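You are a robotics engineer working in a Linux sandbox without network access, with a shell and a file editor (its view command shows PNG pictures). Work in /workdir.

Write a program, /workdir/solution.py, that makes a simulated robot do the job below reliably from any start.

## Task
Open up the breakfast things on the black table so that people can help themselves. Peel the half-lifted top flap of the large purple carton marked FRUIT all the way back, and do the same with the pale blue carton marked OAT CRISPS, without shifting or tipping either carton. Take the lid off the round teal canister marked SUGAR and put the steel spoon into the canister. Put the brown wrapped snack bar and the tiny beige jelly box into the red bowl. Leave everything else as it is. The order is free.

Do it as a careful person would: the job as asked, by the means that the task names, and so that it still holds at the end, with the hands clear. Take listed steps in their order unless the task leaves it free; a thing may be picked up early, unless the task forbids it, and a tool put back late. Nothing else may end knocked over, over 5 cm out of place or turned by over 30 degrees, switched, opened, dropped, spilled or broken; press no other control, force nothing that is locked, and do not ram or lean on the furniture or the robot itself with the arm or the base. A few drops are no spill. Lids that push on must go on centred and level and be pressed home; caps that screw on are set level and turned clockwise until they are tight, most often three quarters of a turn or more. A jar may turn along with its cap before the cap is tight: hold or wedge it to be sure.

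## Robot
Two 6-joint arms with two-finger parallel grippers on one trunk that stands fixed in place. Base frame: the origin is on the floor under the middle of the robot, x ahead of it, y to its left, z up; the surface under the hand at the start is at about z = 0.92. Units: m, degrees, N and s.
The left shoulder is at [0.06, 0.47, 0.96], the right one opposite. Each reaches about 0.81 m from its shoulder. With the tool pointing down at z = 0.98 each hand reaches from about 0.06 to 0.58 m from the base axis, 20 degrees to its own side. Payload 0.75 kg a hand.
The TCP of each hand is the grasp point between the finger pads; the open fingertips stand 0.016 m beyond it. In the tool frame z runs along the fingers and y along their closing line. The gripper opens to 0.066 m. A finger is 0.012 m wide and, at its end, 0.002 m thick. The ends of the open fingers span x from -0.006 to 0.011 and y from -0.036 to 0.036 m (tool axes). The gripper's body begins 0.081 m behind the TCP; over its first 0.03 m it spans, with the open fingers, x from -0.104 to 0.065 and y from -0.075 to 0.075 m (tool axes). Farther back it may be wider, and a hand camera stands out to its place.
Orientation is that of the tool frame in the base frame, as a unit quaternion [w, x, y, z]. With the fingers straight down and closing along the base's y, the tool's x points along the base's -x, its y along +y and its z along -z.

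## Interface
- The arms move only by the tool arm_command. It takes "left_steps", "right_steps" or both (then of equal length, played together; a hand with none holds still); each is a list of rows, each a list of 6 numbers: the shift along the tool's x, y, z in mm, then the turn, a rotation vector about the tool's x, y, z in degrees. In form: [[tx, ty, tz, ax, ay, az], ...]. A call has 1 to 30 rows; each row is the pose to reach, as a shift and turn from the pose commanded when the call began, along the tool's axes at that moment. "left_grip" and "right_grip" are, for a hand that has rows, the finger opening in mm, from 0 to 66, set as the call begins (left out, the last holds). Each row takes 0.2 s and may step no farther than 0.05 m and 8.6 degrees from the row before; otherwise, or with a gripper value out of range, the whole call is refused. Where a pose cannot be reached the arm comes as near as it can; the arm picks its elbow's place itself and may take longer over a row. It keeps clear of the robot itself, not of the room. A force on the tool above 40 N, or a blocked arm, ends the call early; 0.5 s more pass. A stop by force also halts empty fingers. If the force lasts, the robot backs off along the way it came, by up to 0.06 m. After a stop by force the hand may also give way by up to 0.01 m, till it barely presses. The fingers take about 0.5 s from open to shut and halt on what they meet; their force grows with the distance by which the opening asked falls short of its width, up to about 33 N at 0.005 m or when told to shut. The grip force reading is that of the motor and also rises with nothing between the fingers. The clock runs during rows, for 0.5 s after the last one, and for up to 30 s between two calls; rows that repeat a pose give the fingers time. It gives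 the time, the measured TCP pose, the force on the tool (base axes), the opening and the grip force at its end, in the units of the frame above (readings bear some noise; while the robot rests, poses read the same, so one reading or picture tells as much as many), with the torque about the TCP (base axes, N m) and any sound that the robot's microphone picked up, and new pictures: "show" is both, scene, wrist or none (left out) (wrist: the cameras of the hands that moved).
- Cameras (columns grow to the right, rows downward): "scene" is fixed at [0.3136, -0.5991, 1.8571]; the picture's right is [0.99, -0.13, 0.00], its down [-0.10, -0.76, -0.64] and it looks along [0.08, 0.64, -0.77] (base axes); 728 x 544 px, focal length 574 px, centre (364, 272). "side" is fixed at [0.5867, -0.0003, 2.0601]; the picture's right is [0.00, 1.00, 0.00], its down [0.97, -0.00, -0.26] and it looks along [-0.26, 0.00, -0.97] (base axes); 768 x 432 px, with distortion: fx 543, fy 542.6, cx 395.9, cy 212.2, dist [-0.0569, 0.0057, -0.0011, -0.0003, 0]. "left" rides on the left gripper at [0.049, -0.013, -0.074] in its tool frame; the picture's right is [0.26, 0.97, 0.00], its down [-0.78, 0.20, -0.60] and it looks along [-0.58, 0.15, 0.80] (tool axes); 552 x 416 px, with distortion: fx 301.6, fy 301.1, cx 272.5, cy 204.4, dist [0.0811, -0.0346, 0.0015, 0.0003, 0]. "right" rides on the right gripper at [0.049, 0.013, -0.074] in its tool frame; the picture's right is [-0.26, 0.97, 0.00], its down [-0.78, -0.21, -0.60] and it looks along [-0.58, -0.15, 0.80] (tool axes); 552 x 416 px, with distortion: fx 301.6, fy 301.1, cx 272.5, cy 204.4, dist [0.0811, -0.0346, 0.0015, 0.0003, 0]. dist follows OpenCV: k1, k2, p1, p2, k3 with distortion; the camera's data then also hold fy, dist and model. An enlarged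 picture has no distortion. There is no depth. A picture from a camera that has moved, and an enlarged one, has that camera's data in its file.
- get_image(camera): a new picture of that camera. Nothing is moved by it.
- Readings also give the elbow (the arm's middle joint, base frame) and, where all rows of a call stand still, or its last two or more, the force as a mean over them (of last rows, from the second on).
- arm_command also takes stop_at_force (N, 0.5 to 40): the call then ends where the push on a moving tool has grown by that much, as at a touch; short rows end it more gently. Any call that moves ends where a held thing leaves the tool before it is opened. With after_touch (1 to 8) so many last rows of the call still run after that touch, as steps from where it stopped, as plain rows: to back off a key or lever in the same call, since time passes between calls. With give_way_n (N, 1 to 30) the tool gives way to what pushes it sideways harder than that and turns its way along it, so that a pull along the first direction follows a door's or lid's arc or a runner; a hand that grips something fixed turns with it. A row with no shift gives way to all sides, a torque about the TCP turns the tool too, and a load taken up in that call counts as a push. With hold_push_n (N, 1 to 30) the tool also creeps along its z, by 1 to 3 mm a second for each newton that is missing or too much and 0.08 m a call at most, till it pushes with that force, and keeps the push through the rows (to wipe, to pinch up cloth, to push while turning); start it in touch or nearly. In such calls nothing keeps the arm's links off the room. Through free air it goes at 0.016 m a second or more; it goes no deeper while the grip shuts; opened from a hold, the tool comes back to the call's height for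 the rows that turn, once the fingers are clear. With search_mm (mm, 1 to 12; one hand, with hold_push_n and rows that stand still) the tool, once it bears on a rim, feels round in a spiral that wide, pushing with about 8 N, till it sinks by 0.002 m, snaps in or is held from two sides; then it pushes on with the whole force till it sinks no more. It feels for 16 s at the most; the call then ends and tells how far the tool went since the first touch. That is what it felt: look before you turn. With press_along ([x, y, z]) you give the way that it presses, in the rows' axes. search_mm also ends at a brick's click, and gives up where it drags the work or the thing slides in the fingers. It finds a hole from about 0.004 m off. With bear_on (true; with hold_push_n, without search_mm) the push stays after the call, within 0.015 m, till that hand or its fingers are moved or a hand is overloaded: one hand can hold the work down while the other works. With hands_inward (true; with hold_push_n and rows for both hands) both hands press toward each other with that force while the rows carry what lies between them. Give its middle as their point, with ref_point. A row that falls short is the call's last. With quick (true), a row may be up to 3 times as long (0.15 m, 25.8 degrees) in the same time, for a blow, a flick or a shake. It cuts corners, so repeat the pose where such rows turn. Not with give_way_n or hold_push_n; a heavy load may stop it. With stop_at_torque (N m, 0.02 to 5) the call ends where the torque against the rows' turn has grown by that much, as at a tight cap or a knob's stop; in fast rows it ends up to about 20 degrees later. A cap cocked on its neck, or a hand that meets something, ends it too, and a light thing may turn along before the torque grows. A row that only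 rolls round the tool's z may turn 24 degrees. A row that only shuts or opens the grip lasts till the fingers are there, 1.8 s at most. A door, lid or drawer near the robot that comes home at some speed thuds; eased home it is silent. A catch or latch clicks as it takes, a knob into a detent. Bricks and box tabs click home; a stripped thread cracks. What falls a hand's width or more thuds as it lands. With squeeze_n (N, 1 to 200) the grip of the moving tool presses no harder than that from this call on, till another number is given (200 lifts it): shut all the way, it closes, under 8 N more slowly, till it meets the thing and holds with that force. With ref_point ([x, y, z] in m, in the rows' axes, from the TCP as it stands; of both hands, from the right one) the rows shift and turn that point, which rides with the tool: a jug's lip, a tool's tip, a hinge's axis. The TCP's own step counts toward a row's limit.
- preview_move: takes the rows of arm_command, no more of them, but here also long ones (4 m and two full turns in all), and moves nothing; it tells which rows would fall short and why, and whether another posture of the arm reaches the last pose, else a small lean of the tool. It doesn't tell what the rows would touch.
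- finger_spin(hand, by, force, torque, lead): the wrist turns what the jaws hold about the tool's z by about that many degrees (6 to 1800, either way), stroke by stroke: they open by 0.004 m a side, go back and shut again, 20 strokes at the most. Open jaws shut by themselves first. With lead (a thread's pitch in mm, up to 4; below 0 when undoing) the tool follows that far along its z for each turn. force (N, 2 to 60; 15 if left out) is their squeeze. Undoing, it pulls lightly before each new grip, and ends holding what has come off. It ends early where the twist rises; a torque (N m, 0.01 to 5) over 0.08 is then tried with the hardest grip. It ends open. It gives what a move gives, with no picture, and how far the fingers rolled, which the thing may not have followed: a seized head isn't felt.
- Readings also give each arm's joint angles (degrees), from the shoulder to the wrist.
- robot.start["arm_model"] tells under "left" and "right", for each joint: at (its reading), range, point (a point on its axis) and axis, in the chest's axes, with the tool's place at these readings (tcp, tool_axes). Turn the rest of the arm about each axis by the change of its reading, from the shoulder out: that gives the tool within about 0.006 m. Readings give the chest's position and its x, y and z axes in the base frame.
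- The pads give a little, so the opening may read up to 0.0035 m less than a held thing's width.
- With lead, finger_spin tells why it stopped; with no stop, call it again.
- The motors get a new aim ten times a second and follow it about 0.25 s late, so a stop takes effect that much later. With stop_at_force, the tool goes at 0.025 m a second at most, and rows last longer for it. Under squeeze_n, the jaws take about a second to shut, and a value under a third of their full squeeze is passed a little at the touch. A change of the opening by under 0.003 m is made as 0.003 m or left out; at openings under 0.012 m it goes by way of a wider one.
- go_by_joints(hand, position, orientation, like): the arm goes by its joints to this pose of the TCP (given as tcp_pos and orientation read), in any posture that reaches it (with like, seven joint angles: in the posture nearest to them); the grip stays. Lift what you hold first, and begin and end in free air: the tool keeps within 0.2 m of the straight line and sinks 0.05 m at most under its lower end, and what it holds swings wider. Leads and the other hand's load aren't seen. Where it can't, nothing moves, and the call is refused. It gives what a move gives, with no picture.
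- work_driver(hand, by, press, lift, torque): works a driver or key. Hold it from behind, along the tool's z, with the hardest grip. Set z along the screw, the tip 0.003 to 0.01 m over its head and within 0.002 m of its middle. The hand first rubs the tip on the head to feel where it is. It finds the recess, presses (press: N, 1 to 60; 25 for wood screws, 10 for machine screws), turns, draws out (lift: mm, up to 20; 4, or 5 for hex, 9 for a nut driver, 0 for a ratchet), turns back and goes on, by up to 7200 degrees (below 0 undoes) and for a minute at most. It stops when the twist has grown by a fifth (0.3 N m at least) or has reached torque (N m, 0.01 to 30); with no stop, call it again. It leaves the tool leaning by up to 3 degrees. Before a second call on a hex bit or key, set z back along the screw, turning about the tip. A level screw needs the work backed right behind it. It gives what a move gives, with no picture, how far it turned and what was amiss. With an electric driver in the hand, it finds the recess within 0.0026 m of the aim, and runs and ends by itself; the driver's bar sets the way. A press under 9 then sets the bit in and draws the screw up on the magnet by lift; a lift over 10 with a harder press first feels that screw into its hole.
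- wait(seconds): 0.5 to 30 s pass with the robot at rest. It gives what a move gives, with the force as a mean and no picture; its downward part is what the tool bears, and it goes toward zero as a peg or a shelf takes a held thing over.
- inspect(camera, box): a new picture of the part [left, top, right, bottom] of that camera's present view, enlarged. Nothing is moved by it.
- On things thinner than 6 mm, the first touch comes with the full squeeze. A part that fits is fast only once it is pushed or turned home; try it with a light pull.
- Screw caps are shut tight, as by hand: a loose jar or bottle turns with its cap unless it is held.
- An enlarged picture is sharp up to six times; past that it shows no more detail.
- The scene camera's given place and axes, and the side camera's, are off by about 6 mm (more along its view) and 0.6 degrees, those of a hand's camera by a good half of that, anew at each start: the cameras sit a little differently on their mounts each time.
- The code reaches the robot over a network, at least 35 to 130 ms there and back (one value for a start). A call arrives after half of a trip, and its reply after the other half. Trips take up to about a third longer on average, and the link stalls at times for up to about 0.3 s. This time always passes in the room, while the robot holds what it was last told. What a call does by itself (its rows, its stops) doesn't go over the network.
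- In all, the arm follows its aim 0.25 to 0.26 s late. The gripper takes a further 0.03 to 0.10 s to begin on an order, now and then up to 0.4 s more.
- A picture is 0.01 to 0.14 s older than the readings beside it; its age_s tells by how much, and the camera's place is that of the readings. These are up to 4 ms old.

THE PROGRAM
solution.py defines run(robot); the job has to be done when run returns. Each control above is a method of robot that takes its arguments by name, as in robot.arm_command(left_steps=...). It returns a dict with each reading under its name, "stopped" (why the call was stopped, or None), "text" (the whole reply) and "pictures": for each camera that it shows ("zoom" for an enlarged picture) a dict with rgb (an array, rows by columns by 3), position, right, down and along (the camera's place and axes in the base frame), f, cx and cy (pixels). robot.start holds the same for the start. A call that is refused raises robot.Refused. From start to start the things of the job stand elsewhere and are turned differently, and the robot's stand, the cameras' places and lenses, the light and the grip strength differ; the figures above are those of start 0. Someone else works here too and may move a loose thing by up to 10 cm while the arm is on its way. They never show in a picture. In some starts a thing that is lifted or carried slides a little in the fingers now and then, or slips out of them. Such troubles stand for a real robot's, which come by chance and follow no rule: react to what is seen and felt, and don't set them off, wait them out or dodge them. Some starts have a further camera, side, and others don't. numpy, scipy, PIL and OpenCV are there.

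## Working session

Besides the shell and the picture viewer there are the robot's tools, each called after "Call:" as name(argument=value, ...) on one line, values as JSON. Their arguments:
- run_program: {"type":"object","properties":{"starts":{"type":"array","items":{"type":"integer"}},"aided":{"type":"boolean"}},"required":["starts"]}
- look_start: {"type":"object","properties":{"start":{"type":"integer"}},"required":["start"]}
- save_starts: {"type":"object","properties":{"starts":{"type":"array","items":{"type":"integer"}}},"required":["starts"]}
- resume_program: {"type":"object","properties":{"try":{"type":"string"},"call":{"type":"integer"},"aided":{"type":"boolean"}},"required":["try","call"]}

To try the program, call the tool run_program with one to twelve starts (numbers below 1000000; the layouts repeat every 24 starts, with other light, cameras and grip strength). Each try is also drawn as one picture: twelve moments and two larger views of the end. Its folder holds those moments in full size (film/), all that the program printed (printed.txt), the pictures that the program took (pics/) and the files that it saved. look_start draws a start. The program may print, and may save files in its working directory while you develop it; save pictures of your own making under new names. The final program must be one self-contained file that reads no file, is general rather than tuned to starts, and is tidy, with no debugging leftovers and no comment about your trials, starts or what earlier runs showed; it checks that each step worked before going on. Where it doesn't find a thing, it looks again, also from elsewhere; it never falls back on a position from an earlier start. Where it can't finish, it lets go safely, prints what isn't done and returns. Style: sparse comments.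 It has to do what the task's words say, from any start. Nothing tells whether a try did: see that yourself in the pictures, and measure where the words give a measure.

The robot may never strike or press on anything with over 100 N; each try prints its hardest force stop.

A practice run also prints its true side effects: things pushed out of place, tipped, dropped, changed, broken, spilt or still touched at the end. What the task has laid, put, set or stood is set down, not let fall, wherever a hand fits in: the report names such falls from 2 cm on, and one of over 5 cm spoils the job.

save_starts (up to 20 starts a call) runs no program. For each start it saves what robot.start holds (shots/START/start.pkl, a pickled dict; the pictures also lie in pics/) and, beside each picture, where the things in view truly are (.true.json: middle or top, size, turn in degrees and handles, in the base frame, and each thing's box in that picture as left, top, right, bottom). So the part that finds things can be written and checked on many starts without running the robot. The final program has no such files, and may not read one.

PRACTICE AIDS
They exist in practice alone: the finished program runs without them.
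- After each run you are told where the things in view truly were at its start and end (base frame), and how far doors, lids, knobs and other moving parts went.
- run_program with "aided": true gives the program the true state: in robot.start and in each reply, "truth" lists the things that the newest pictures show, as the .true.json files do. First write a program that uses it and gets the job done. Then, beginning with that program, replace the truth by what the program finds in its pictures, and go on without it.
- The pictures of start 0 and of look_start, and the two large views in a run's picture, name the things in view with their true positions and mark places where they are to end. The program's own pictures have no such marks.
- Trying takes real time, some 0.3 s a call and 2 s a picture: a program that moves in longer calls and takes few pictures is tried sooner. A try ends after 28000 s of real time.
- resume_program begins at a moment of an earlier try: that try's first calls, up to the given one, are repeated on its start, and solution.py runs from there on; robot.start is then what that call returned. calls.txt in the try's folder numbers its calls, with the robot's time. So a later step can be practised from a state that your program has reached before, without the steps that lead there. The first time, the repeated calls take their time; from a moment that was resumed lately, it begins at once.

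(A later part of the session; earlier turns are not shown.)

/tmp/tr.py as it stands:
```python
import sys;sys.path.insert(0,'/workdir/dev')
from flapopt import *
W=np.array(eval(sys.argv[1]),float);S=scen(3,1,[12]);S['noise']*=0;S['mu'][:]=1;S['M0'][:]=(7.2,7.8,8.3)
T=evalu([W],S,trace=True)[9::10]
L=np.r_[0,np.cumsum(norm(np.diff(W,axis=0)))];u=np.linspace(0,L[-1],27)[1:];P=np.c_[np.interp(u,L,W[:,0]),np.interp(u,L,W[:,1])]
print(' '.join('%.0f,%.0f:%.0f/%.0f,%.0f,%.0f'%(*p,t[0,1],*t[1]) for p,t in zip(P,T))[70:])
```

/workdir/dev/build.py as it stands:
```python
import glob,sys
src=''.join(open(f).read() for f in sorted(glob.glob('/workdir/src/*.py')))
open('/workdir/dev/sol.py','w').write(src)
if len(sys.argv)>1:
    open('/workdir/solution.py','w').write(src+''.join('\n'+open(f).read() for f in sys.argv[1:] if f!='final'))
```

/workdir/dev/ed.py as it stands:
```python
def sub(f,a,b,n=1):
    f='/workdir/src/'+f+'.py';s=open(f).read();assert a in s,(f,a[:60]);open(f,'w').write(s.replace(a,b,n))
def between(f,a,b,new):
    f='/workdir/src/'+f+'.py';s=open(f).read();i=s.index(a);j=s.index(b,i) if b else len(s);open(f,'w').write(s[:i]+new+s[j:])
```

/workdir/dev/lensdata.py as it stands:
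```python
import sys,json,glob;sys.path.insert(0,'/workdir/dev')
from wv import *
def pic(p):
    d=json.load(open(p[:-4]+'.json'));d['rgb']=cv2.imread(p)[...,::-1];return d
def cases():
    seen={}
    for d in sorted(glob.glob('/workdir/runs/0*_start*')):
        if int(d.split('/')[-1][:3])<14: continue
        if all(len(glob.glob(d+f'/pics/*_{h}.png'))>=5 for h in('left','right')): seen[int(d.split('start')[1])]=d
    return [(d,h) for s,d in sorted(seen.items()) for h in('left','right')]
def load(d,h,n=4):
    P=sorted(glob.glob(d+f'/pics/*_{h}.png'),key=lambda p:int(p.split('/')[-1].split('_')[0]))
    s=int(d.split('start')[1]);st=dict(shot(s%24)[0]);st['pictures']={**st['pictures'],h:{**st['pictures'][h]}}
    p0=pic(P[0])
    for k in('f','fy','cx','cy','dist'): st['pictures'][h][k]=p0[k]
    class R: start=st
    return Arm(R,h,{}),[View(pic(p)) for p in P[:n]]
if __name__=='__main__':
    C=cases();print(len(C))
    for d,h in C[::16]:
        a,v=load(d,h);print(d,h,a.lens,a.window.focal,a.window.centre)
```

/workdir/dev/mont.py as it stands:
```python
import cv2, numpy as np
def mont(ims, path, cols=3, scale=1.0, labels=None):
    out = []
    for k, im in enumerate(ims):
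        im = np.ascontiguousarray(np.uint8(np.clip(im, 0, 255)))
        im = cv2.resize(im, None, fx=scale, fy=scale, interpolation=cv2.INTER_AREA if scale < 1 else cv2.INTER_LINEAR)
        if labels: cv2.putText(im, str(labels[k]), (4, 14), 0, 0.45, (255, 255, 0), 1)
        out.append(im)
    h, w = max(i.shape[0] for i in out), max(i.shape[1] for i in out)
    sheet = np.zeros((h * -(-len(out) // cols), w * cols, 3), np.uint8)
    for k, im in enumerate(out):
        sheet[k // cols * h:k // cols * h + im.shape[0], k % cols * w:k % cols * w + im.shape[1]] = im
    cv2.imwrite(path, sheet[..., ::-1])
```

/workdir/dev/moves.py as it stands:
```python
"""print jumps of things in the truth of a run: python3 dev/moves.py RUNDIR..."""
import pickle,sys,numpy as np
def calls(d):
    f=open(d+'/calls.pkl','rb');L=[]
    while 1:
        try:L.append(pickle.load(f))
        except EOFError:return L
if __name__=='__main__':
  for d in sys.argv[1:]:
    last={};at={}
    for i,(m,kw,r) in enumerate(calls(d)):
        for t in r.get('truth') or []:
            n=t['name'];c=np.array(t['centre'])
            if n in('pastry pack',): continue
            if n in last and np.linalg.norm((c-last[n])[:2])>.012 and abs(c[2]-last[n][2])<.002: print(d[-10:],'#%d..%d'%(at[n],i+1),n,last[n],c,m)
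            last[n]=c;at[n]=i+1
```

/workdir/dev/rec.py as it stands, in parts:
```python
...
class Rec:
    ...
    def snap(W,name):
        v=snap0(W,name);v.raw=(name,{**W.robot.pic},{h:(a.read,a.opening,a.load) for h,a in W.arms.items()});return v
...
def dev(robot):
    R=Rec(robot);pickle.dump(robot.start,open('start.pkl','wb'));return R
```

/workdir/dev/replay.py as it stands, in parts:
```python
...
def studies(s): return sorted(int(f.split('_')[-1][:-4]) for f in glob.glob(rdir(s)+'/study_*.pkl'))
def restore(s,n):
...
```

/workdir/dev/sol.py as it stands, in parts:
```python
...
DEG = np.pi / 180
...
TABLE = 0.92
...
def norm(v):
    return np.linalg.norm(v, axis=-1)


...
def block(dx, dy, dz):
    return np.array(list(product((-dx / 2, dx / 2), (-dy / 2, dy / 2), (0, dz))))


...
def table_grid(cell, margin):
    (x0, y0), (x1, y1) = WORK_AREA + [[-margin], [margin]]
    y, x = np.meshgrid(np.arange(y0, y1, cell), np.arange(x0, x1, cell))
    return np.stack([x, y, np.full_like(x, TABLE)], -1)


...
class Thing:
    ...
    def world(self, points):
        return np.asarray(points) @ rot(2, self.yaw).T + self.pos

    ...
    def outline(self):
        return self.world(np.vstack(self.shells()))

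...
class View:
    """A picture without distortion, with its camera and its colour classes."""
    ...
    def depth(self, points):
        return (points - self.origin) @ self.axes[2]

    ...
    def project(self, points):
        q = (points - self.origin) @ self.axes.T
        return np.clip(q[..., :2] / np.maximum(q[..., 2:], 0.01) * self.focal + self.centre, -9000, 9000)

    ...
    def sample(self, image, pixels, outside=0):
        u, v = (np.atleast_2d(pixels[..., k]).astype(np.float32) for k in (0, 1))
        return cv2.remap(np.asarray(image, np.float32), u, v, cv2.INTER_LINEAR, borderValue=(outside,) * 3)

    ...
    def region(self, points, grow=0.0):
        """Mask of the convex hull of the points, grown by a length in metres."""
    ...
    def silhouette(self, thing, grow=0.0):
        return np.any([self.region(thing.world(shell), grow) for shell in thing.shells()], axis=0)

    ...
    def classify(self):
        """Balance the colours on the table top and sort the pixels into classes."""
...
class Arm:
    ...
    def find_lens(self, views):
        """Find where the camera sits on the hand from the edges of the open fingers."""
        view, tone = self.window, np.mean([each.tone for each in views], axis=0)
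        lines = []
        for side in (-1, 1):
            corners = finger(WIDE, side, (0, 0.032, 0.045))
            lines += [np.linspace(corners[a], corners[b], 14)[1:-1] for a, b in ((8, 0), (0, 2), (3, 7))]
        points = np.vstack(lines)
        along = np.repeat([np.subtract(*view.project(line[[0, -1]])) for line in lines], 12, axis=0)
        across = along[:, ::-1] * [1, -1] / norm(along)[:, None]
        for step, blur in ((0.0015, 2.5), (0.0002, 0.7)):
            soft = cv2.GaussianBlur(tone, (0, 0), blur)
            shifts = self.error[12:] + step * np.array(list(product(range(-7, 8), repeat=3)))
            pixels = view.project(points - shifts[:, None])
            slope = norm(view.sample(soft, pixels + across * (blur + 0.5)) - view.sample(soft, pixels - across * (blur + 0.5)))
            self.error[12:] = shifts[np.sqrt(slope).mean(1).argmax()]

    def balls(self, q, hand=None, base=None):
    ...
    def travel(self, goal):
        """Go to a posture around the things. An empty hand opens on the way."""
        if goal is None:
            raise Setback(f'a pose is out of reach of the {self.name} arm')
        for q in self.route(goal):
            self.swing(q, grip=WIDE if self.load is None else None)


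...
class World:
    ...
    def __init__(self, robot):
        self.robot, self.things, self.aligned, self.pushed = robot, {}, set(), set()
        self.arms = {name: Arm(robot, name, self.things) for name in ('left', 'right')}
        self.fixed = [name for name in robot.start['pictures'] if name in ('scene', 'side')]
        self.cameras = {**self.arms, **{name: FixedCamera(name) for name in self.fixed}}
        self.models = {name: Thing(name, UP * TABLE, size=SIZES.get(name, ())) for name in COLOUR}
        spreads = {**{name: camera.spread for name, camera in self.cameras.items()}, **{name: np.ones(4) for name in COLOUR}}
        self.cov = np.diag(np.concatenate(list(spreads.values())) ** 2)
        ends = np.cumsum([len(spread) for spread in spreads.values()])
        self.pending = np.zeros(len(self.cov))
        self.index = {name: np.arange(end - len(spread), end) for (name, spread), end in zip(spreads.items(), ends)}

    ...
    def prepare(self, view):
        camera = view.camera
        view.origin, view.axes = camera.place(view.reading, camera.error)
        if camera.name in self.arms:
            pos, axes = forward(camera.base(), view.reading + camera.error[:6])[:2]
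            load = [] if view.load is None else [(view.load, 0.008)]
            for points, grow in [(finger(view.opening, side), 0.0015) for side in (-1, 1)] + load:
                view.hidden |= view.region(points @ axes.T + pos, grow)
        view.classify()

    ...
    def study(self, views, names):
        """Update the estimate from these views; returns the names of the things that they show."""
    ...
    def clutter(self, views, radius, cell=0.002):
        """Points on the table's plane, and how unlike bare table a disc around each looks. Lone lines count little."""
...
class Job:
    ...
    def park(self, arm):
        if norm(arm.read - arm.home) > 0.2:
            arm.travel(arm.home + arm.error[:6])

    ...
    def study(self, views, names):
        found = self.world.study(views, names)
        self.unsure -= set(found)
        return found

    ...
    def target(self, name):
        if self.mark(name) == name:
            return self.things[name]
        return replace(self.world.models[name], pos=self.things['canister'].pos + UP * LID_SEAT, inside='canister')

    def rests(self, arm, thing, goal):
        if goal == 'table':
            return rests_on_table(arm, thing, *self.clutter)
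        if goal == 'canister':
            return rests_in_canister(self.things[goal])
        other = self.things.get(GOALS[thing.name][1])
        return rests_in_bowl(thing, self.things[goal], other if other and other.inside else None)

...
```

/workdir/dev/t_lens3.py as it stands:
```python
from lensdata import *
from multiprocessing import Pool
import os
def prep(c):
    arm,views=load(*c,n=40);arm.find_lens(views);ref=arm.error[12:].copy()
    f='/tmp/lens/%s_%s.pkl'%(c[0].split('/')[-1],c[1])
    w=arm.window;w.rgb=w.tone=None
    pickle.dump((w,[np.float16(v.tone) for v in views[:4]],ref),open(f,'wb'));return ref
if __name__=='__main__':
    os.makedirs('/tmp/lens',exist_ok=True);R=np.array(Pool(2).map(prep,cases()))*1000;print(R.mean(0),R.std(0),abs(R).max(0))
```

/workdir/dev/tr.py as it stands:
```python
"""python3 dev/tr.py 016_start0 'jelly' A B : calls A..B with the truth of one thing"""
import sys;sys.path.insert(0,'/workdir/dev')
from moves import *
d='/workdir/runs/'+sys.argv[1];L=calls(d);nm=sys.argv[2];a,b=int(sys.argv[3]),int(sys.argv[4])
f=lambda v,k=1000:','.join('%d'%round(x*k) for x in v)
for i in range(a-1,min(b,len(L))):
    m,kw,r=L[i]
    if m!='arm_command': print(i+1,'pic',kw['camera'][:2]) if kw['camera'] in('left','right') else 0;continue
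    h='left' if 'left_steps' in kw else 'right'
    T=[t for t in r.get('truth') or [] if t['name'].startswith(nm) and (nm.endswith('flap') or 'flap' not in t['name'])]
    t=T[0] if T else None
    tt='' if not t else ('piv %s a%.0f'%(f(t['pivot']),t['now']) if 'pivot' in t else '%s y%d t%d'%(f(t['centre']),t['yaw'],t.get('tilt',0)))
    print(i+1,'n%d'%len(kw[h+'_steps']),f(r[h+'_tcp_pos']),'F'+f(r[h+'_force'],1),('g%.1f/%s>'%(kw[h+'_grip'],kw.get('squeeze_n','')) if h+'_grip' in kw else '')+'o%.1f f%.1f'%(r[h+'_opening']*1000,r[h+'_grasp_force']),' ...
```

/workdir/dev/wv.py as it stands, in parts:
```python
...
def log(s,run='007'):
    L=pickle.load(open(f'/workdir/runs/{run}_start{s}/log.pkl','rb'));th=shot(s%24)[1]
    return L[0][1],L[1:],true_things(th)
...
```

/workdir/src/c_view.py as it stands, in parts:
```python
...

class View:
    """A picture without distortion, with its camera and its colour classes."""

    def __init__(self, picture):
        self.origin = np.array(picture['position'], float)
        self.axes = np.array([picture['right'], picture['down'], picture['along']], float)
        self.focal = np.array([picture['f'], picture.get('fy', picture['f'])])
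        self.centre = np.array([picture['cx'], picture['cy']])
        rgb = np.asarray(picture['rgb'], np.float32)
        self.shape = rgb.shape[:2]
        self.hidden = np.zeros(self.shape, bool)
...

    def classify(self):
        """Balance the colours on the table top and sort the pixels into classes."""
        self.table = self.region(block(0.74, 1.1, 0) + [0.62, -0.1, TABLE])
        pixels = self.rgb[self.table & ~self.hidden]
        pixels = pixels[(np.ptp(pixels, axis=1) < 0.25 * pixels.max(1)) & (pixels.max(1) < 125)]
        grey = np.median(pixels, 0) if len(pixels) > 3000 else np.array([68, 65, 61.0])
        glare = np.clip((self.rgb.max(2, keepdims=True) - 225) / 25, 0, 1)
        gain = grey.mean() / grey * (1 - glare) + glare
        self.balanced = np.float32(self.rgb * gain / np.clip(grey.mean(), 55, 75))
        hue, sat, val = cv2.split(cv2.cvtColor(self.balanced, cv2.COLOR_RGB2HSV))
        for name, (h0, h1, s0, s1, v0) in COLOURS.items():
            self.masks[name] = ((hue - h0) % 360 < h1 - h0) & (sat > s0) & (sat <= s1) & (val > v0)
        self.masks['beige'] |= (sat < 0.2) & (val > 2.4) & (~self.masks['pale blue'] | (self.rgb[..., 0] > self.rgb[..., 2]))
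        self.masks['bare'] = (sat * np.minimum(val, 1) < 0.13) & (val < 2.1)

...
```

```bash
cd /workdir; grep -n "limit" runs/036_start116/dev.txt | cut -c1-200; n=$(grep -n "limit" runs/036_start116/dev.txt | cut -d: -f1 | head -1); sed -n "$((n-8)),$((n+6))p" runs/036_start116/dev.txt | cut -c1-190; python3 - <<'EOF'
import sys;sys.path.insert(0,'dev')
from moves import *
L=calls('runs/036_start116')
for i,(m,kw,r) in enumerate(L):
    if r.get('stopped'):
        for j in(i-2,i-1,i,i+1): print(j+1,np.round(L[j][2]['left_joint angles']),L[j][2]['left_elbow'],L[j][2]['left_torque'])
        print(r['text'][:700])
EOF
```

```text
291:#267 t340 l rows14 end[-79.9, 155.7, 149.7, -17.7, 2.7, -84.0] gripNone -> tcp[0.6212, 0.2653, 1.1568] F[-1.0, 3.0, 0.0] op0.0182 gf25 stopped in row 12 (left hand): the force on the tool passed i
#259 t319 l rows3 end[-0.2, 0.1, 3.9, 0.0, 0.1, 0.5] gripNone -> tcp[0.3699, 0.0535, 1.0805] F[-2.0, 4.0, 4.0] op0.0489 gf0  
#260 t320 l rows2 end[-3.7, -0.4, 2.5, 0.1, -0.3, 0.1] gripNone -> tcp[0.371, 0.0523, 1.0804] F[2.0, -6.0, 12.0] op0.0489 gf0  
#261 t322 l rows5 end[0.0, 0.0, 0.0, 0.0, 0.0, 0.0] grip0.0 -> tcp[0.3717, 0.0528, 1.0797] F[-1.0, 0.0, 6.0] op0.0185 gf25  
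#262 t323 l rows5 end[31.3, 0.2, -36.6, -0.9, 2.8, -0.3] gripNone -> tcp[0.3719, 0.052, 1.0998] F[1.0, -1.0, -10.0] op0.0185 gf25  ['heard: pop']
#263 t325 l rows5 end[9.0, 1.7, -47.2, 0.2, -0.4, -0.3] gripNone -> tcp[0.3505, 0.0676, 1.1399] F[3.0, -3.0, -8.0] op0.0182 gf25  
#264 t330 l rows18 end[116.3, -105.3, -181.6, -20.2, 17.7, -104.6] gripNone -> tcp[0.3863, 0.1781, 1.3532] F[1.0, -2.0, -10.0] op0.0182 gf25  
#265 t333 l rows11 end[23.1, 82.2, -113.3, -13.4, -7.9, -56.9] gripNone -> tcp[0.3526, 0.2661, 1.4674] F[4.0, -5.0, 6.0] op0.0182 gf25  
#266 t337 l rows19 end[237.9, 4.1, 229.3, -11.3, 33.4, -96.8] gripNone -> tcp[0.5526, 0.2208, 1.23] F[1.0, -1.0, 5.0] op0.0182 gf26  
#267 t340 l rows14 end[-79.9, 155.7, 149.7, -17.7, 2.7, -84.0] gripNone -> tcp[0.6212, 0.2653, 1.1568] F[-1.0, 3.0, 0.0] op0.0182 gf25 stopped in row 12 (left hand): the force on the tool pa
#268 t342 l rows5 end[0.2, 0.1, -0.0, -0.0, 0.1, -0.0] grip0.0 -> tcp[0.6207, 0.2652, 1.1576] F[12.0, 0.0, 8.0] op0.0182 gf25  
#269 t344 l rows9 end[44.5, -12.6, -82.4, 2.3, 1.7, 1.4] gripNone -> tcp[0.5969, 0.2871, 1.2239] F[0.0, -1.0, -10.0] op0.0182 gf25  
#270 t348 l rows14 end[68.5, 38.0, -300.7, 39.5, -12.0, 20.0] gripNone -> tcp[0.3923, 0.4157, 1.4448] F[9.0, -2.0, 20.0] op0.0182 gf25  
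#271 t352 l rows19 end[-44.3, 315.8, 343.0, -49.3, -1.2, -27.7] gripNone -> tcp[0.6333, 0.2758, 1.0755] F[-25.0, 4.0, -8.0] op0.0182 gf26  
#272 t354 l rows4 end[-31.3, 9.2, 51.2, -5.5, -1.0, -5.7] gripNone -> tcp[0.6384, 0.2635, 1.0222] F[0.0, 0.0, 4.0] op0.0182 gf25  
#273 t355 l rows2 end[-0.8, 1.5, 2.4, -0.2, -0.0, -0.2] gripNone -> tcp[0.6376, 0.2615, 1.0187] F[-2.0, 1.0, 4.0] op0.0182 gf25  
265 [ 35. -17.   0.  57.  -1.  59. -17.] [0.0339, 0.489, 1.2639] [0.23, 0.32, -0.01]
266 [20. 12.  0. 58. 21. 61. 60.] [0.1709, 0.429, 1.242] [0.02, -0.25, 0.12]
267 [ 10.  23.   0.  56.  37.  61. 112.] [0.2281, 0.441, 1.2138] [-0.28, 0.44, -0.1]
268 [ 10.  23.   0.  56.  37.  61. 112.] [0.2278, 0.44, 1.214] [-0.19, 0.43, -0.17]
time_s: 340.2
left_tcp_pos: [0.6212, 0.2653, 1.1568]
left_orientation: [0.114, 0.722, -0.521, 0.44]
left_force: [-0.6, 3.0, 0.4]
left_torque: [-0.28, 0.44, -0.1]
left_opening: 0.0182
left_grasp_force: 24.8
left_joint angles: [9.9, 22.7, 0.0, 55.7, 37.0, 60.9, 112.0]
left_elbow: [0.2281, 0.441, 1.2138]
right_tcp_pos: [0.2976, -0.4701, 1.1647]
right_orientation: [0.009, 0.006, 1.0, 0.003]
right_force: [-0.2, 0.4, 0.6]
right_torque: [-0.01, 0.03, 0.01]
right_opening: 0.0655
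right_grasp_force: 0.1
right_joint angles: [-0.3, -20.2, 0.0, 90.3, 0.4, 108.9, 0.4]
right_elbow: [0.0121, -0.47, 1.262]
left joints allow a turn about the tool's z of: [280.0, -60.0]
chest position: [-0.0003, 0.0001, 0.96]
```

View /workdir/runs/036_start116/film.png

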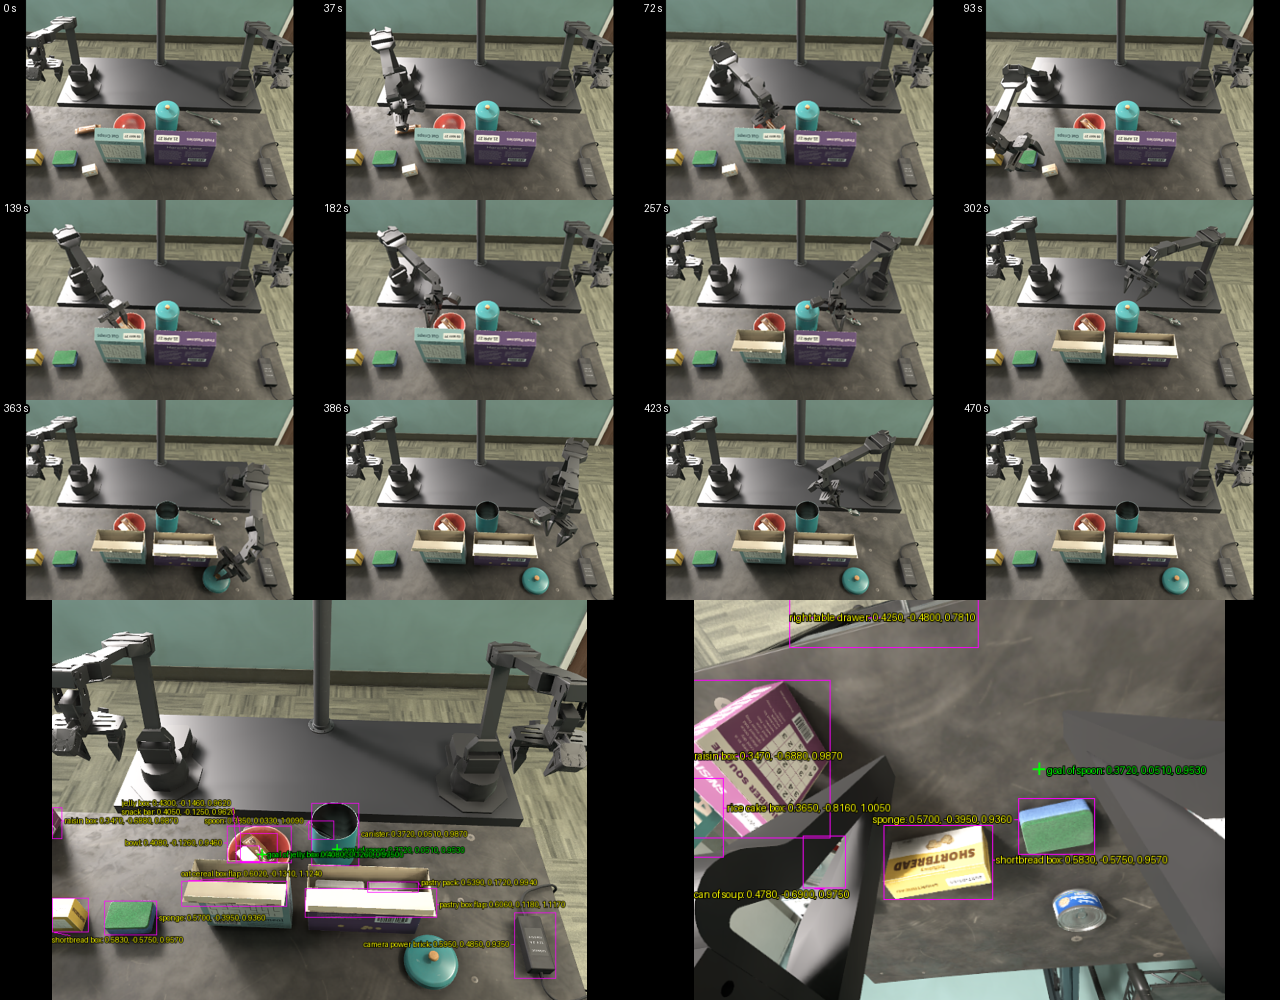

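```bash
cd /workdir && python3 dev/tr.py 036_start116 'pastry box flap' 264 290 | cut -c1-100; cat > dev/t_lid.py <<'EOF'
import sys;sys.path.insert(0,'/workdir/dev')
from replay import *
import replay
def state(d,n):
    replay.rdir=lambda s:'/workdir/runs/'+d
    J0,views,names,_=restore(0,studies(0)[0]);J0.world.study(views,names);clutter=J0.world.clutter(views,.066)
    J,views,names,truth=restore(0,n);J.world.study(views,names);J.clutter=clutter
    return J
if __name__=='__main__':
    ims=[]
    for a in sys.argv[1:]:
        d,n=a.split(':');J=state(d,int(n));arm=J.arms['left'];P,C=J.clutter
        R=J.rests(arm,J.target('lid'),'table');S={tuple(np.round(w[1][0][:2],2)):round(c,2) for c,w in R};print(d,{tuple(map(float,k)):float(v) for k,v in S.items()})
        im=cv2.applyColorMap(np.uint8(np.clip(C*25/6,0,1)*255),cv2.COLORMAP_VIRIDIS)[...,::-1];im=cv2.resize(im,None,fx=5,fy=5,interpolation=0)
        px=lambda p:np.int32((p[...,:2]-P[0,0,:2])[...,::-1]*500)
        for t in J.things.values(): cv2.polylines(im,[cv2.convexHull(px(t.outline()))],True,(255,0,0),1)
        for k in S: cv2.circle(im,tuple(px(np.array(k))),27,(255,255,255),1)
        ims.append(im)
    mont(ims,'view/m.png',2,1)
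EOF
grep -h "study.*\['canister'\]" runs/036_start116/dev.txt runs/036_start120/dev.txt | cut -c1-40
```

```text
264 n18 386,178,1353 F1,-2,-10 o18.2 f25.3 | piv 577,119,1111 a170 
265 n11 353,266,1467 F4,-5,6 o18.2 f24.9 | piv 577,119,1111 a170 
266 n19 553,221,1230 F1,-1,5 o18.2 f25.9 | piv 577,119,1111 a170 
267 n14 621,265,1157 F-1,3,0 o18.2 f24.8 | piv 596,118,1109 a170 STOP
268 n5 621,265,1158 F12,0,8 g0.0/200>o18.2 f25.0 | piv 596,118,1109 a170 
269 n9 597,287,1224 F0,-1,-10 o18.2 f25.0 | piv 576,118,1111 a170 
270 n14 392,416,1445 F9,-2,20 o18.2 f25.4 | piv 576,118,1111 a170 
271 n19 633,276,1076 F-25,4,-8 o18.2 f25.6 | piv 576,118,1111 a170 
272 n4 638,264,1022 F0,0,4 o18.2 f25.0 | piv 576,118,1111 a170 
273 n2 638,262,1019 F-2,1,4 o18.2 f25.3 | piv 576,118,1111 a170 
274 n3 638,261,1009 F4,0,6 o18.2 f24.6 | piv 576,118,1111 a170 
275 n3 637,262,999 F4,-2,7 o18.2 f25.1 | piv 576,118,1111 a170 
276 n3 638,261,988 F5,0,6 o18.2 f24.9 | piv 576,118,1111 a170 
277 n3 637,262,984 F5,-1,6 o18.2 f24.4 | piv 576,118,1111 a170 
278 n4 637,262,980 F5,0,6 o18.2 f25.2 | piv 576,118,1111 a170 
279 n4 637,262,976 F4,-1,6 o18.2 f25.0 | piv 576,118,1111 a170 
280 n4 637,262,970 F4,-1,6 o18.2 f24.6 | piv 576,118,1111 a170 
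281 n3 637,262,964 F3,0,5 o18.2 f24.6 | piv 576,118,1111 a170 
282 n3 637,262,962 F4,0,6 o18.2 f25.0 | piv 576,118,1111 a170 
283 n3 638,262,959 F3,1,7 o18.2 f25.0 | piv 576,118,1111 a170 
284 n5 638,261,959 F5,-1,9 g0.0/200>o18.2 f25.3 | piv 576,118,1111 a170 
285 n5 638,261,959 F2,-1,0 g46.2/200>o46.3 f0.1 | piv 576,118,1111 a170 
286 n9 626,286,1022 F2,-1,-9 o46.3 f0.0 | piv 576,118,1111 a170 
287 n8 488,329,1267 F0,-1,-10 g66.0/>o66.0 f0.1 | piv 576,118,1111 a170 
288 n20 522,316,1174 F3,0,9 g66.0/>o66.0 f0.1 | piv 576,118,1111 a170 
289 n16 536,306,1106 F2,0,7 g66.0/>o66.0 f0.1 | piv 576,118,1111 a170 
290 pic le
  study244 ['canister'] found ['canister
  study251 ['canister'] found ['canister
  study323 ['canister'] found ['canister
  study328 ['canister'] found ['canister
  study345 ['canister'] found ['canister
  study358 ['canister'] found ['canister
  study251 ['canister'] found ['canister
  study258 ['canister'] found ['canister
```

```bash
cd /workdir && OMP_NUM_THREADS=1 python3 dev/t_lid.py 036_start116:251 036_start120:258
```

```text
036_start116 {(0.64, 0.26): 9.33}
036_start120 {(0.41, 0.39): 3.02, (0.38, 0.4): 3.88, (0.44, 0.38): 4.29, (0.68, 0.26): 7.47, (0.46, 0.06): 7.71}
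```

View /workdir/view/m.png

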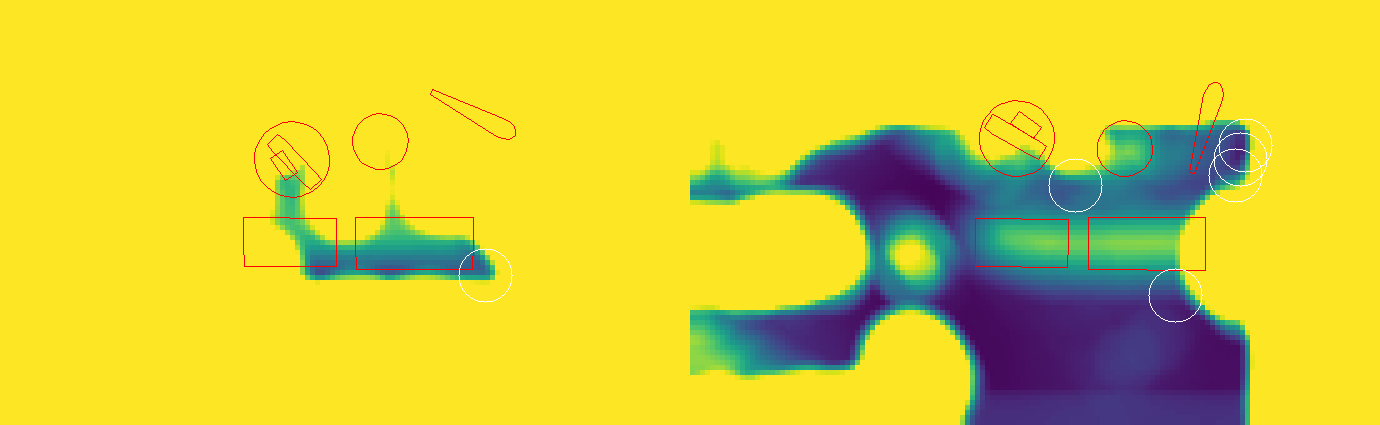

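```bash
cd /workdir; cat > dev/t_cl.py <<'EOF'
import sys;sys.path.insert(0,'/workdir/dev')
from replay import *
import replay
replay.rdir=lambda s:'/workdir/runs/'+sys.argv[1]
J,views,names,_=restore(0,studies(0)[0]);J.world.study(views,names);W=J.world;cell=.002
plane=table_grid(cell,.15);ims=[];lab=[]
for view in views:
    pixels=view.project(plane)
    hidden=np.any([view.hidden]+[view.silhouette(t,.004) for t in W.things.values()],axis=0)
    shown=ndimage.binary_erosion((view.sample(hidden,pixels,1)<.1)&(view.depth(plane)>.02),iterations=4)
    colour=np.log(view.sample(view.balanced,pixels)+.05);light=ndimage.grey_opening(colour.mean(2),11)
    tint=norm(cv2.blur(colour-colour.mean(2,keepdims=True),(7,7)));rough=ndimage.gaussian_gradient_magnitude(light,1.5)/cell
    ims+=[view.sample(view.rgb,pixels)*1.5,np.clip(np.stack([tint/.03-1.3,rough/40-.2,light/.2-3],-1),0,1)*255*shown[...,None]+40*shown[...,None]];lab+=[view.camera.name,'tint rough light']
mont(ims,'view/m.png',4,.5,lab)
EOF
OMP_NUM_THREADS=1 python3 dev/t_cl.py 036_start116; cat dev/t_free4.py | head -30
```

```text
import sys;sys.path.insert(0,'/workdir/dev')
from replay import *
import replay
from multiprocessing import Pool
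def one(d):
    o=d[5:].replace('_start','/')
    for noside in(0,1):
        replay.rdir=lambda s:d;J,views,names,truth=restore(0,studies(0)[0]);W=J.world
        if noside: views=[v for v in views if v.camera.name!='side']
        f=W.study(views,names);J.clutter=W.clutter(views,.066);lid=J.target('lid');arm=J.arms['left']
        hold=best_hold(arm,lid,J.rests(arm,lid,'table'),('table',));J.things['canister'].covered=False
        way,c=best_rest(arm,lid,hold,J.rests(arm,lid,'table'),('table',));p=hold.left(lid,*way[1]).pos
        b=np.array(truth['camera power brick']['centre']);g=norm(np.maximum(abs(p-b)[:2]-[.059,.025],0))-.0555
        o+=' | %s c%.1f brick %.0f edges %.0f,%.0f spoon %.0f'%(set(names)-set(f) or '',c,g*1e3,(p[0]-b[0]+.335)*1e3,(b[1]+.085-p[1])*1e3,(J.things['spoon'].gap(p[None])[0]-.0555)*1e3)
    return o
for o in Pool(2).map(one,sorted(glob.glob('runs/02*'))): print(o)
```

View /workdir/view/m.png

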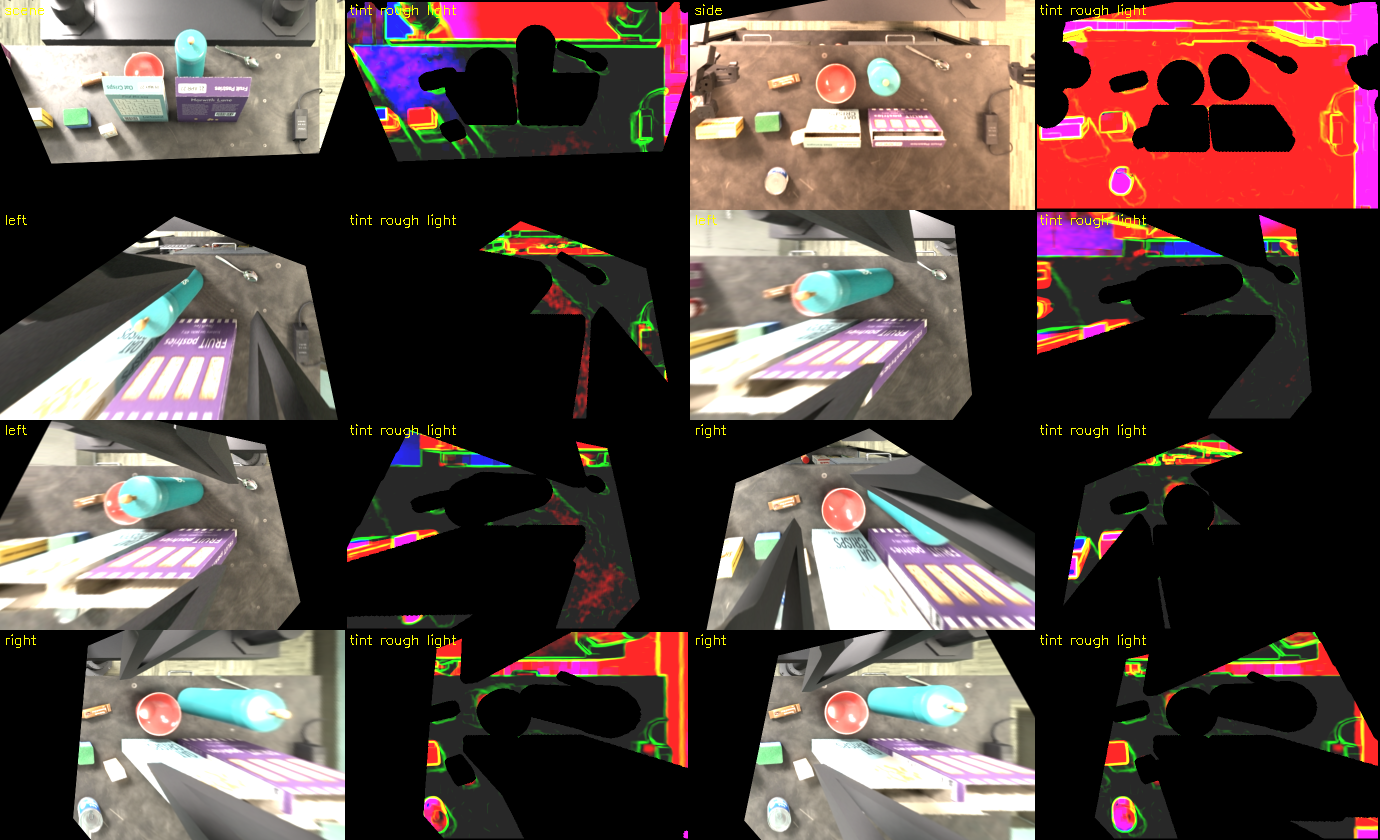

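```bash
cd /workdir && cat > dev/t_cast.py <<'EOF'
from lensdata import *
from multiprocessing import Pool
def one(d):
    out=[]
    for cam,k in(('scene',0),('side',0),('left',2),('right',2)):
        P=sorted(glob.glob(d+f'/pics/*_{cam}.png'),key=lambda p:int(p.split('/')[-1].split('_')[0]))
        if len(P)<=k: continue
        v=View(pic(P[k]));v.classify()
        m=v.region(block(.3,.9,0)+[.48,-.05,TABLE])&~v.hidden;px=v.rgb[m];ok=px.max(1)<150
        g=np.median(px[ok],0);b=np.median(v.balanced[m][ok],0)
        out.append((d[14:],cam,g,b))
    return out
R=sum(Pool(2).map(one,sorted({d for d,h in cases()})),[])
for cam in('scene','side','left','right'):
    G=np.array([r[2] for r in R if r[1]==cam]);B=np.array([r[3] for r in R if r[1]==cam]);N=[r[0] for r in R if r[1]==cam]
    p=[0,5,50,95,100];s=np.ptp(B,axis=1)/B.max(1)
    print(cam,'r/g',np.percentile(G[:,0]/G[:,1],p),'b/g',np.percentile(G[:,2]/G[:,1],p),'sat',np.percentile(np.ptp(G,axis=1)/G.max(1),p),'\n  lum',np.percentile(G.mean(1),p),'left',np.percentile(s,p),N[s.argmax()],'val',np.percentile(B.mean(1),p))
EOF
cd dev && OMP_NUM_THREADS=1 python3 t_cast.py
```

```text
scene r/g [0.92 0.96 1.02 1.11 1.14] b/g [0.86 0.86 0.94 1.02 1.17] sat [0.02 0.02 0.09 0.19 0.22] 
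  lum [ 53.38  56.61  73.85  97.72 108.7 ] left [0.   0.01 0.03 0.13 0.16] 022_start25 val [0.92 0.99 1.08 1.3  1.45]
side r/g [0.93 0.98 1.04 1.11 1.29] b/g [0.81 0.87 0.93 0.98 1.02] sat [0.01 0.03 0.11 0.2  0.38] 
  lum [56.67 64.47 74.09 91.04 94.16] left [0.   0.   0.02 0.04 0.3 ] 036_start116 val [0.99 1.02 1.09 1.25 1.4 ]
left r/g [0.79 0.88 0.99 1.06 1.11] b/g [0.86 0.87 0.92 0.98 1.06] sat [0.03 0.04 0.1  0.18 0.25] 
  lum [52.87 54.31 67.47 84.18 87.02] left [0.02 0.02 0.06 0.16 0.18] 036_start120 val [0.92 0.98 1.11 1.2  1.26]
right r/g [0.85 0.96 1.02 1.09 1.12] b/g [0.86 0.87 0.92 0.99 1.01] sat [0.02 0.03 0.09 0.2  0.22] 
  lum [ 55.88  61.8   76.73  96.17 105.61] left [0.   0.   0.01 0.02 0.06] 024_start80 val [0.99 1.   1.04 1.28 1.41]
```

```bash
cd /workdir && cp -r src /tmp/src_v2 && cp -r src dev/src_v2
python3 - <<'EOF'
import sys;sys.path.insert(0,'/workdir/dev')
from ed import *
sub('c_view','''    def classify(self):
        """Balance the colours on the table top and sort the pixels into classes."""
        self.table = self.region(block(0.74, 1.1, 0) + [0.62, -0.1, TABLE])
        pixels = self.rgb[self.table & ~self.hidden]
        pixels = pixels[(np.ptp(pixels, axis=1) < 0.25 * pixels.max(1)) & (pixels.max(1) < 125)]
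        grey = np.median(pixels, 0) if len(pixels) > 3000 else np.array([68, 65, 61.0])
''','''    def table_colour(self, guess, leeway):
        """The colour of the table top, from the dark pixels on it whose tint is near that of a guess."""
        pixels = self.rgb[self.region(TABLE_TOP) & ~self.hidden]
        pixels = pixels[((pixels / guess).min(1) > (1 - leeway) * (pixels / guess).max(1)) & (pixels.max(1) < 125)]
        return np.median(pixels, 0) if len(pixels) > 3000 else guess

    def classify(self, cast):
        """Balance the colours on the table top and sort the pixels into classes."""
        self.table, grey = self.region(TABLE_TOP), self.table_colour(cast, 0.2)
''')
sub('c_view','''

class View:''','''TABLE_TOP, TABLE_COLOUR = block(0.74, 1.1, 0) + [0.62, -0.1, TABLE], np.array([68, 65, 61.0])


class View:''')
sub('g_world','''        self.models = {name''','''        self.casts = {name: View(robot.start['pictures'][name]).table_colour(TABLE_COLOUR, 0.42) for name in self.cameras}
        self.models = {name''')
sub('g_world','view.classify()','view.classify(self.casts[camera.name])')
EOF
sed -n 1,12p src/c_view.py; python3 dev/build.py
cat > dev/t_cast.py <<'EOF'
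from lensdata import *
from multiprocessing import Pool
def one(d):
    out=[]
    for cam in('scene','side','left','right'):
        P=sorted(glob.glob(d+f'/pics/*_{cam}.png'),key=lambda p:int(p.split('/')[-1].split('_')[0]))
        if len(P)<4: continue
        cast=View(pic(P[0])).table_colour(TABLE_COLOUR,.42);new=[];old=[]
        for p in P[1:4] if cam in('scene','side') else P[1:]:
            v=View(pic(p));px=v.rgb[v.region(TABLE_TOP)&~v.hidden];px=px[(np.ptp(px,axis=1)<.25*px.max(1))&(px.max(1)<125)]
            old.append(np.median(px,0) if len(px)>3000 else TABLE_COLOUR);new.append(v.table_colour(cast,.2))
        out.append((d[14:],cam,cast,np.array(old),np.array(new)))
    return out
R=sum(Pool(2).map(one,sorted({d for d,h in cases()})),[])
sat=lambda g:np.ptp(g,axis=-1)/g.max(-1);p=[50,90,99,100]
for cam in('scene','side','left','right'):
    S=[r for r in R if r[1]==cam]
    f=lambda k:np.concatenate([sat(r[k]/np.median(r[4],0)) for r in S])
    print(cam,'cast vs median',np.percentile([sat(r[2]/np.median(r[4],0)) for r in S],p),'old',np.percentile(f(3),p),'new',np.percentile(f(4),p),'lum new/old',np.percentile(np.concatenate([r[4].mean(1)/r[3].mean(1) for r in S]),[0,1,50,99,100]))
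EOF
cd dev && OMP_NUM_THREADS=1 python3 t_cast.py
```

```text
# ---------------------------------------------------------------- pictures

# Hue range in degrees, saturation range, and least brightness as a multiple of the table's.
COLOURS = {'purple': (245, 300, 0.17, 1, 0.4), 'pale blue': (165, 225, 0.1, 0.38, 1.1),
           'teal': (165, 200, 0.38, 1, 0.5), 'red': (-15, 11, 0.3, 1, 0.6), 'brown': (12, 42, 0.28, 1, 0.6),
           'beige': (12, 55, 0.1, 0.42, 1.5), 'tan': (12, 55, 0.13, 0.42, 0.7)}
TABLE_TOP, TABLE_COLOUR = block(0.74, 1.1, 0) + [0.62, -0.1, TABLE], np.array([68, 65, 61.0])


class View:
scene cast vs median [0.01 0.04 0.07 0.08] old [0.01 0.02 0.03 0.05] new [0.   0.01 0.02 0.02] lum new/old [0.85 0.86 1.   1.01 1.01]
side cast vs median [0.01 0.02 0.03 0.03] old [0.   0.01 0.31 0.31] new [0.   0.01 0.01 0.01] lum new/old [0.89 0.9  1.   1.2  1.22]
left cast vs median [0.02 0.05 0.07 0.07] old [0.03 0.07 0.15 0.3 ] new [0.03 0.07 0.11 0.15] lum new/old [0.54 0.78 1.   1.17 1.31]
right cast vs median [0.02 0.04 0.08 0.11] old [0.03 0.06 0.12 0.14] new [0.02 0.06 0.12 0.15] lum new/old [0.66 0.86 1.   1.04 1.09]
```

```bash
cd /workdir && python3 - <<'EOF'
import sys;sys.path.insert(0,'/workdir/dev')
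from ed import *
sub('f_arm','''        view, tone = self.window, np.mean([each.tone for each in views], axis=0)
        lines = []
''','''        view, lines = self.window, []
''')
sub('f_arm','''            soft = cv2.GaussianBlur(tone, (0, 0), blur)
            shifts = self.error[12:] + step * np.array(list(product(range(-7, 8), repeat=3)))
            pixels = view.project(points - shifts[:, None])
            slope = norm(view.sample(soft, pixels + across * (blur + 0.5)) - view.sample(soft, pixels - across * (blur + 0.5)))
            self.error[12:] = shifts[np.sqrt(slope).mean(1).argmax()]
''','''            softs = [cv2.GaussianBlur(each.tone, (0, 0), blur) for each in views]
            shifts = self.error[12:] + step * np.array(list(product(range(-7, 8), repeat=3)))
            near, far = (view.project(points - shifts[:, None]) + side * across * (blur + 0.5) for side in (-1, 1))
            slopes = [norm(view.sample(soft, near) - view.sample(soft, far)) for soft in softs]
            self.error[12:] = shifts[np.sqrt(slopes).sum((0, 2)).argmax()]
''')
EOF
cat > dev/e17.py <<'EOF'
def run(robot):
    J=Job(dev(robot))
    for arm in J.arms.values():
        for q in ([0,-19,91,0,30,0],[0,-30,75,0,30,0],[0,-19,91,0,30,100]):
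            arm.travel(np.array(q)*DEG*[1,1,1,1,1,arm.side]);J.world.snap(arm.name)
        J.park(arm)
EOF
python3 dev/build.py dev/rec.py dev/e17.py
```

```text
(no output)
```

Call:
run_program(starts=[121,8], aided=true)

```text
start 121: the program ran to its end; ended at 34 s after 16 calls; force stops 0; side effects: pastry box flap was not taken as far as it goes; oat box flap was not taken as far as it goes; picture: runs/037_start121/film.png
truly, at the start (base frame, m): pastry box flap middle [0.552, 0.216, 1.13], turned to 39.6 degrees (shut 0.0, open 170.0); oat cereal box flap middle [0.552, -0.034, 1.135], turned to 39.8 degrees (shut 0.0, open 170.0); canister middle [0.364, 0.15, 0.987], turned -11.0 degrees; spoon middle [0.357, 0.392, 0.929], turned -130.0 degrees; snack bar middle [0.37, -0.167, 0.931], turned -13.0 degrees; bowl middle [0.357, -0.012, 0.946], turned -86.0 degrees; jelly box middle [0.434, -0.291, 0.945], turned 28.0 degrees; raisin box middle [0.347, -0.688, 0.987], turned 0.0 degrees; can of soup middle [0.478, -0.69, 0.975], turned -70.0 degrees; lid middle [0.364, 0.15, 1.063], turned -11.0 degrees; pastry pack middle [0.539, 0.27, 0.994], turned -90.0 degrees; sponge middle [0.57, -0.395, 0.936]; shortbread box middle [0.583, -0.575, 0.957], turned -87.0 degrees; pastry pack middle [0.561, 0.27, 0.994], turned -90.0 degrees; camera power brick middle [0.595, 0.485, 0.935], turned -90.0 degrees; rice cake box middle [0.365, -0.816, 1.005], turned -96.0 degrees
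truly, at the end (base frame, m): pastry box flap middle [0.552, 0.216, 1.13], turned to 39.6 degrees (shut 0.0, open 170.0); oat cereal box flap middle [0.552, -0.034, 1.135], turned to 39.8 degrees (shut 0.0, open 170.0); canister middle [0.364, 0.15, 0.987], turned -11.0 degrees; spoon middle [0.357, 0.392, 0.929], turned -130.0 degrees; snack bar middle [0.37, -0.167, 0.931], turned -13.0 degrees; bowl middle [0.357, -0.012, 0.946], turned -86.0 degrees; jelly box middle [0.434, -0.291, 0.945], turned 28.0 degrees; raisin box middle [0.347, -0.688, 0.987], turned 0.0 degrees; can of soup middle [0.478, -0.69, 0.975], turned -70.0 degrees; lid middle [0.364, 0.15, 1.063], turned -11.0 degrees; pastry pack middle [0.539, 0.27, 0.994], turned -90.0 degrees; sponge middle [0.57, -0.395, 0.936]; shortbread box middle [0.583, -0.575, 0.957], turned -87.0 degrees; pastry pack middle [0.561, 0.27, 0.994], turned -90.0 degrees; camera power brick middle [0.595, 0.485, 0.935], turned -90.0 degrees; rice cake box middle [0.365, -0.816, 1.005], turned -96.0 degrees
truly, parts that move: pastry box flap turns from 0 (shut) to 170 (open) degrees: 39.6 at the start, 39.6 to 39.6 on the way, 39.6 at the end; oat cereal box flap turns from 0 (shut) to 170 (open) degrees: 39.8 at the start, 39.8 to 39.8 on the way, 39.8 at the end; right table drawer slides from 0 (shut) to 330 (open) mm: 0 at the start, 0 to 0 on the way, 0 at the end

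start 8: the program ran to its end; ended at 32 s after 16 calls; force stops 0; side effects: pastry box flap was not taken as far as it goes; oat box flap was not taken as far as it goes; picture: runs/037_start8/film.png
truly, at the start (base frame, m): pastry box flap middle [0.552, 0.064, 1.13], turned to 39.6 degrees (shut 0.0, open 170.0); oat cereal box flap middle [0.552, -0.186, 1.135], turned to 39.8 degrees (shut 0.0, open 170.0); canister middle [0.435, 0.001, 0.987], turned 7.0 degrees; spoon middle [0.353, 0.143, 0.929], turned -179.0 degrees; snack bar middle [0.38, -0.296, 0.931], turned 0.0 degrees; bowl middle [0.352, -0.185, 0.946], turned 7.0 degrees; jelly box middle [0.41, -0.389, 0.945], turned 82.0 degrees; raisin box middle [0.347, -0.688, 0.987], turned 0.0 degrees; can of soup middle [0.478, -0.69, 0.975], turned -70.0 degrees; sponge middle [0.57, -0.395, 0.936]; shortbread box middle [0.583, -0.575, 0.957], turned -87.0 degrees; camera power brick middle [0.595, 0.485, 0.935], turned -90.0 degrees; rice cake box middle [0.365, -0.816, 1.005], turned -96.0 degrees; right table drawer middle [0.425, -0.48, 0.781], slid to 0.0 (shut 0.0, open 0.33); oat cereal box middle [0.55, -0.186, 1.019], turned -90.0 degrees; camera mains cord middle [0.416, 0.574, 0.761]
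truly, at the end (base frame, m): pastry box flap middle [0.552, 0.064, 1.13], turned to 39.6 degrees (shut 0.0, open 170.0); oat cereal box flap middle [0.552, -0.186, 1.135], turned to 39.8 degrees (shut 0.0, open 170.0); canister middle [0.435, 0.001, 0.987], turned 7.0 degrees; spoon middle [0.353, 0.143, 0.929], turned -179.0 degrees; snack bar middle [0.38, -0.296, 0.931], turned 0.0 degrees; bowl middle [0.352, -0.185, 0.946], turned 7.0 degrees; jelly box middle [0.41, -0.389, 0.945], turned 82.0 degrees; raisin box middle [0.347, -0.688, 0.987], turned 0.0 degrees; can of soup middle [0.478, -0.69, 0.975], turned -70.0 degrees; sponge middle [0.57, -0.395, 0.936]; shortbread box middle [0.583, -0.575, 0.957], turned -87.0 degrees; camera power brick middle [0.595, 0.485, 0.935], turned -90.0 degrees; rice cake box middle [0.365, -0.816, 1.005], turned -96.0 degrees; right table drawer middle [0.425, -0.48, 0.781], slid to 0.0 (shut 0.0, open 0.33); oat cereal box middle [0.55, -0.186, 1.019], turned -90.0 degrees; camera mains cord middle [0.416, 0.574, 0.761]
truly, parts that move: pastry box flap turns from 0 (shut) to 170 (open) degrees: 39.6 at the start, 39.6 to 39.6 on the way, 39.6 at the end; oat cereal box flap turns from 0 (shut) to 170 (open) degrees: 39.8 at the start, 39.8 to 39.8 on the way, 39.8 at the end; right table drawer slides from 0 (shut) to 330 (open) mm: 0 at the start, 0 to 0 on the way, 0 at the end
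```

```bash
cd /workdir && python3 dev/build.py final && python3 - <<'EOF'
import sys,glob;sys.path.insert(0,'dev')
from mont import *
P=[p for s in(121,8) for p in sorted(glob.glob(f'runs/037_start{s}/pics/*.png')) if '/000_' not in p]
mont([cv2.imread(p)[...,::-1] for p in P],'view/m.png',6,.42,[p[9:] for p in P])
EOF
```

```text
(no output)
```

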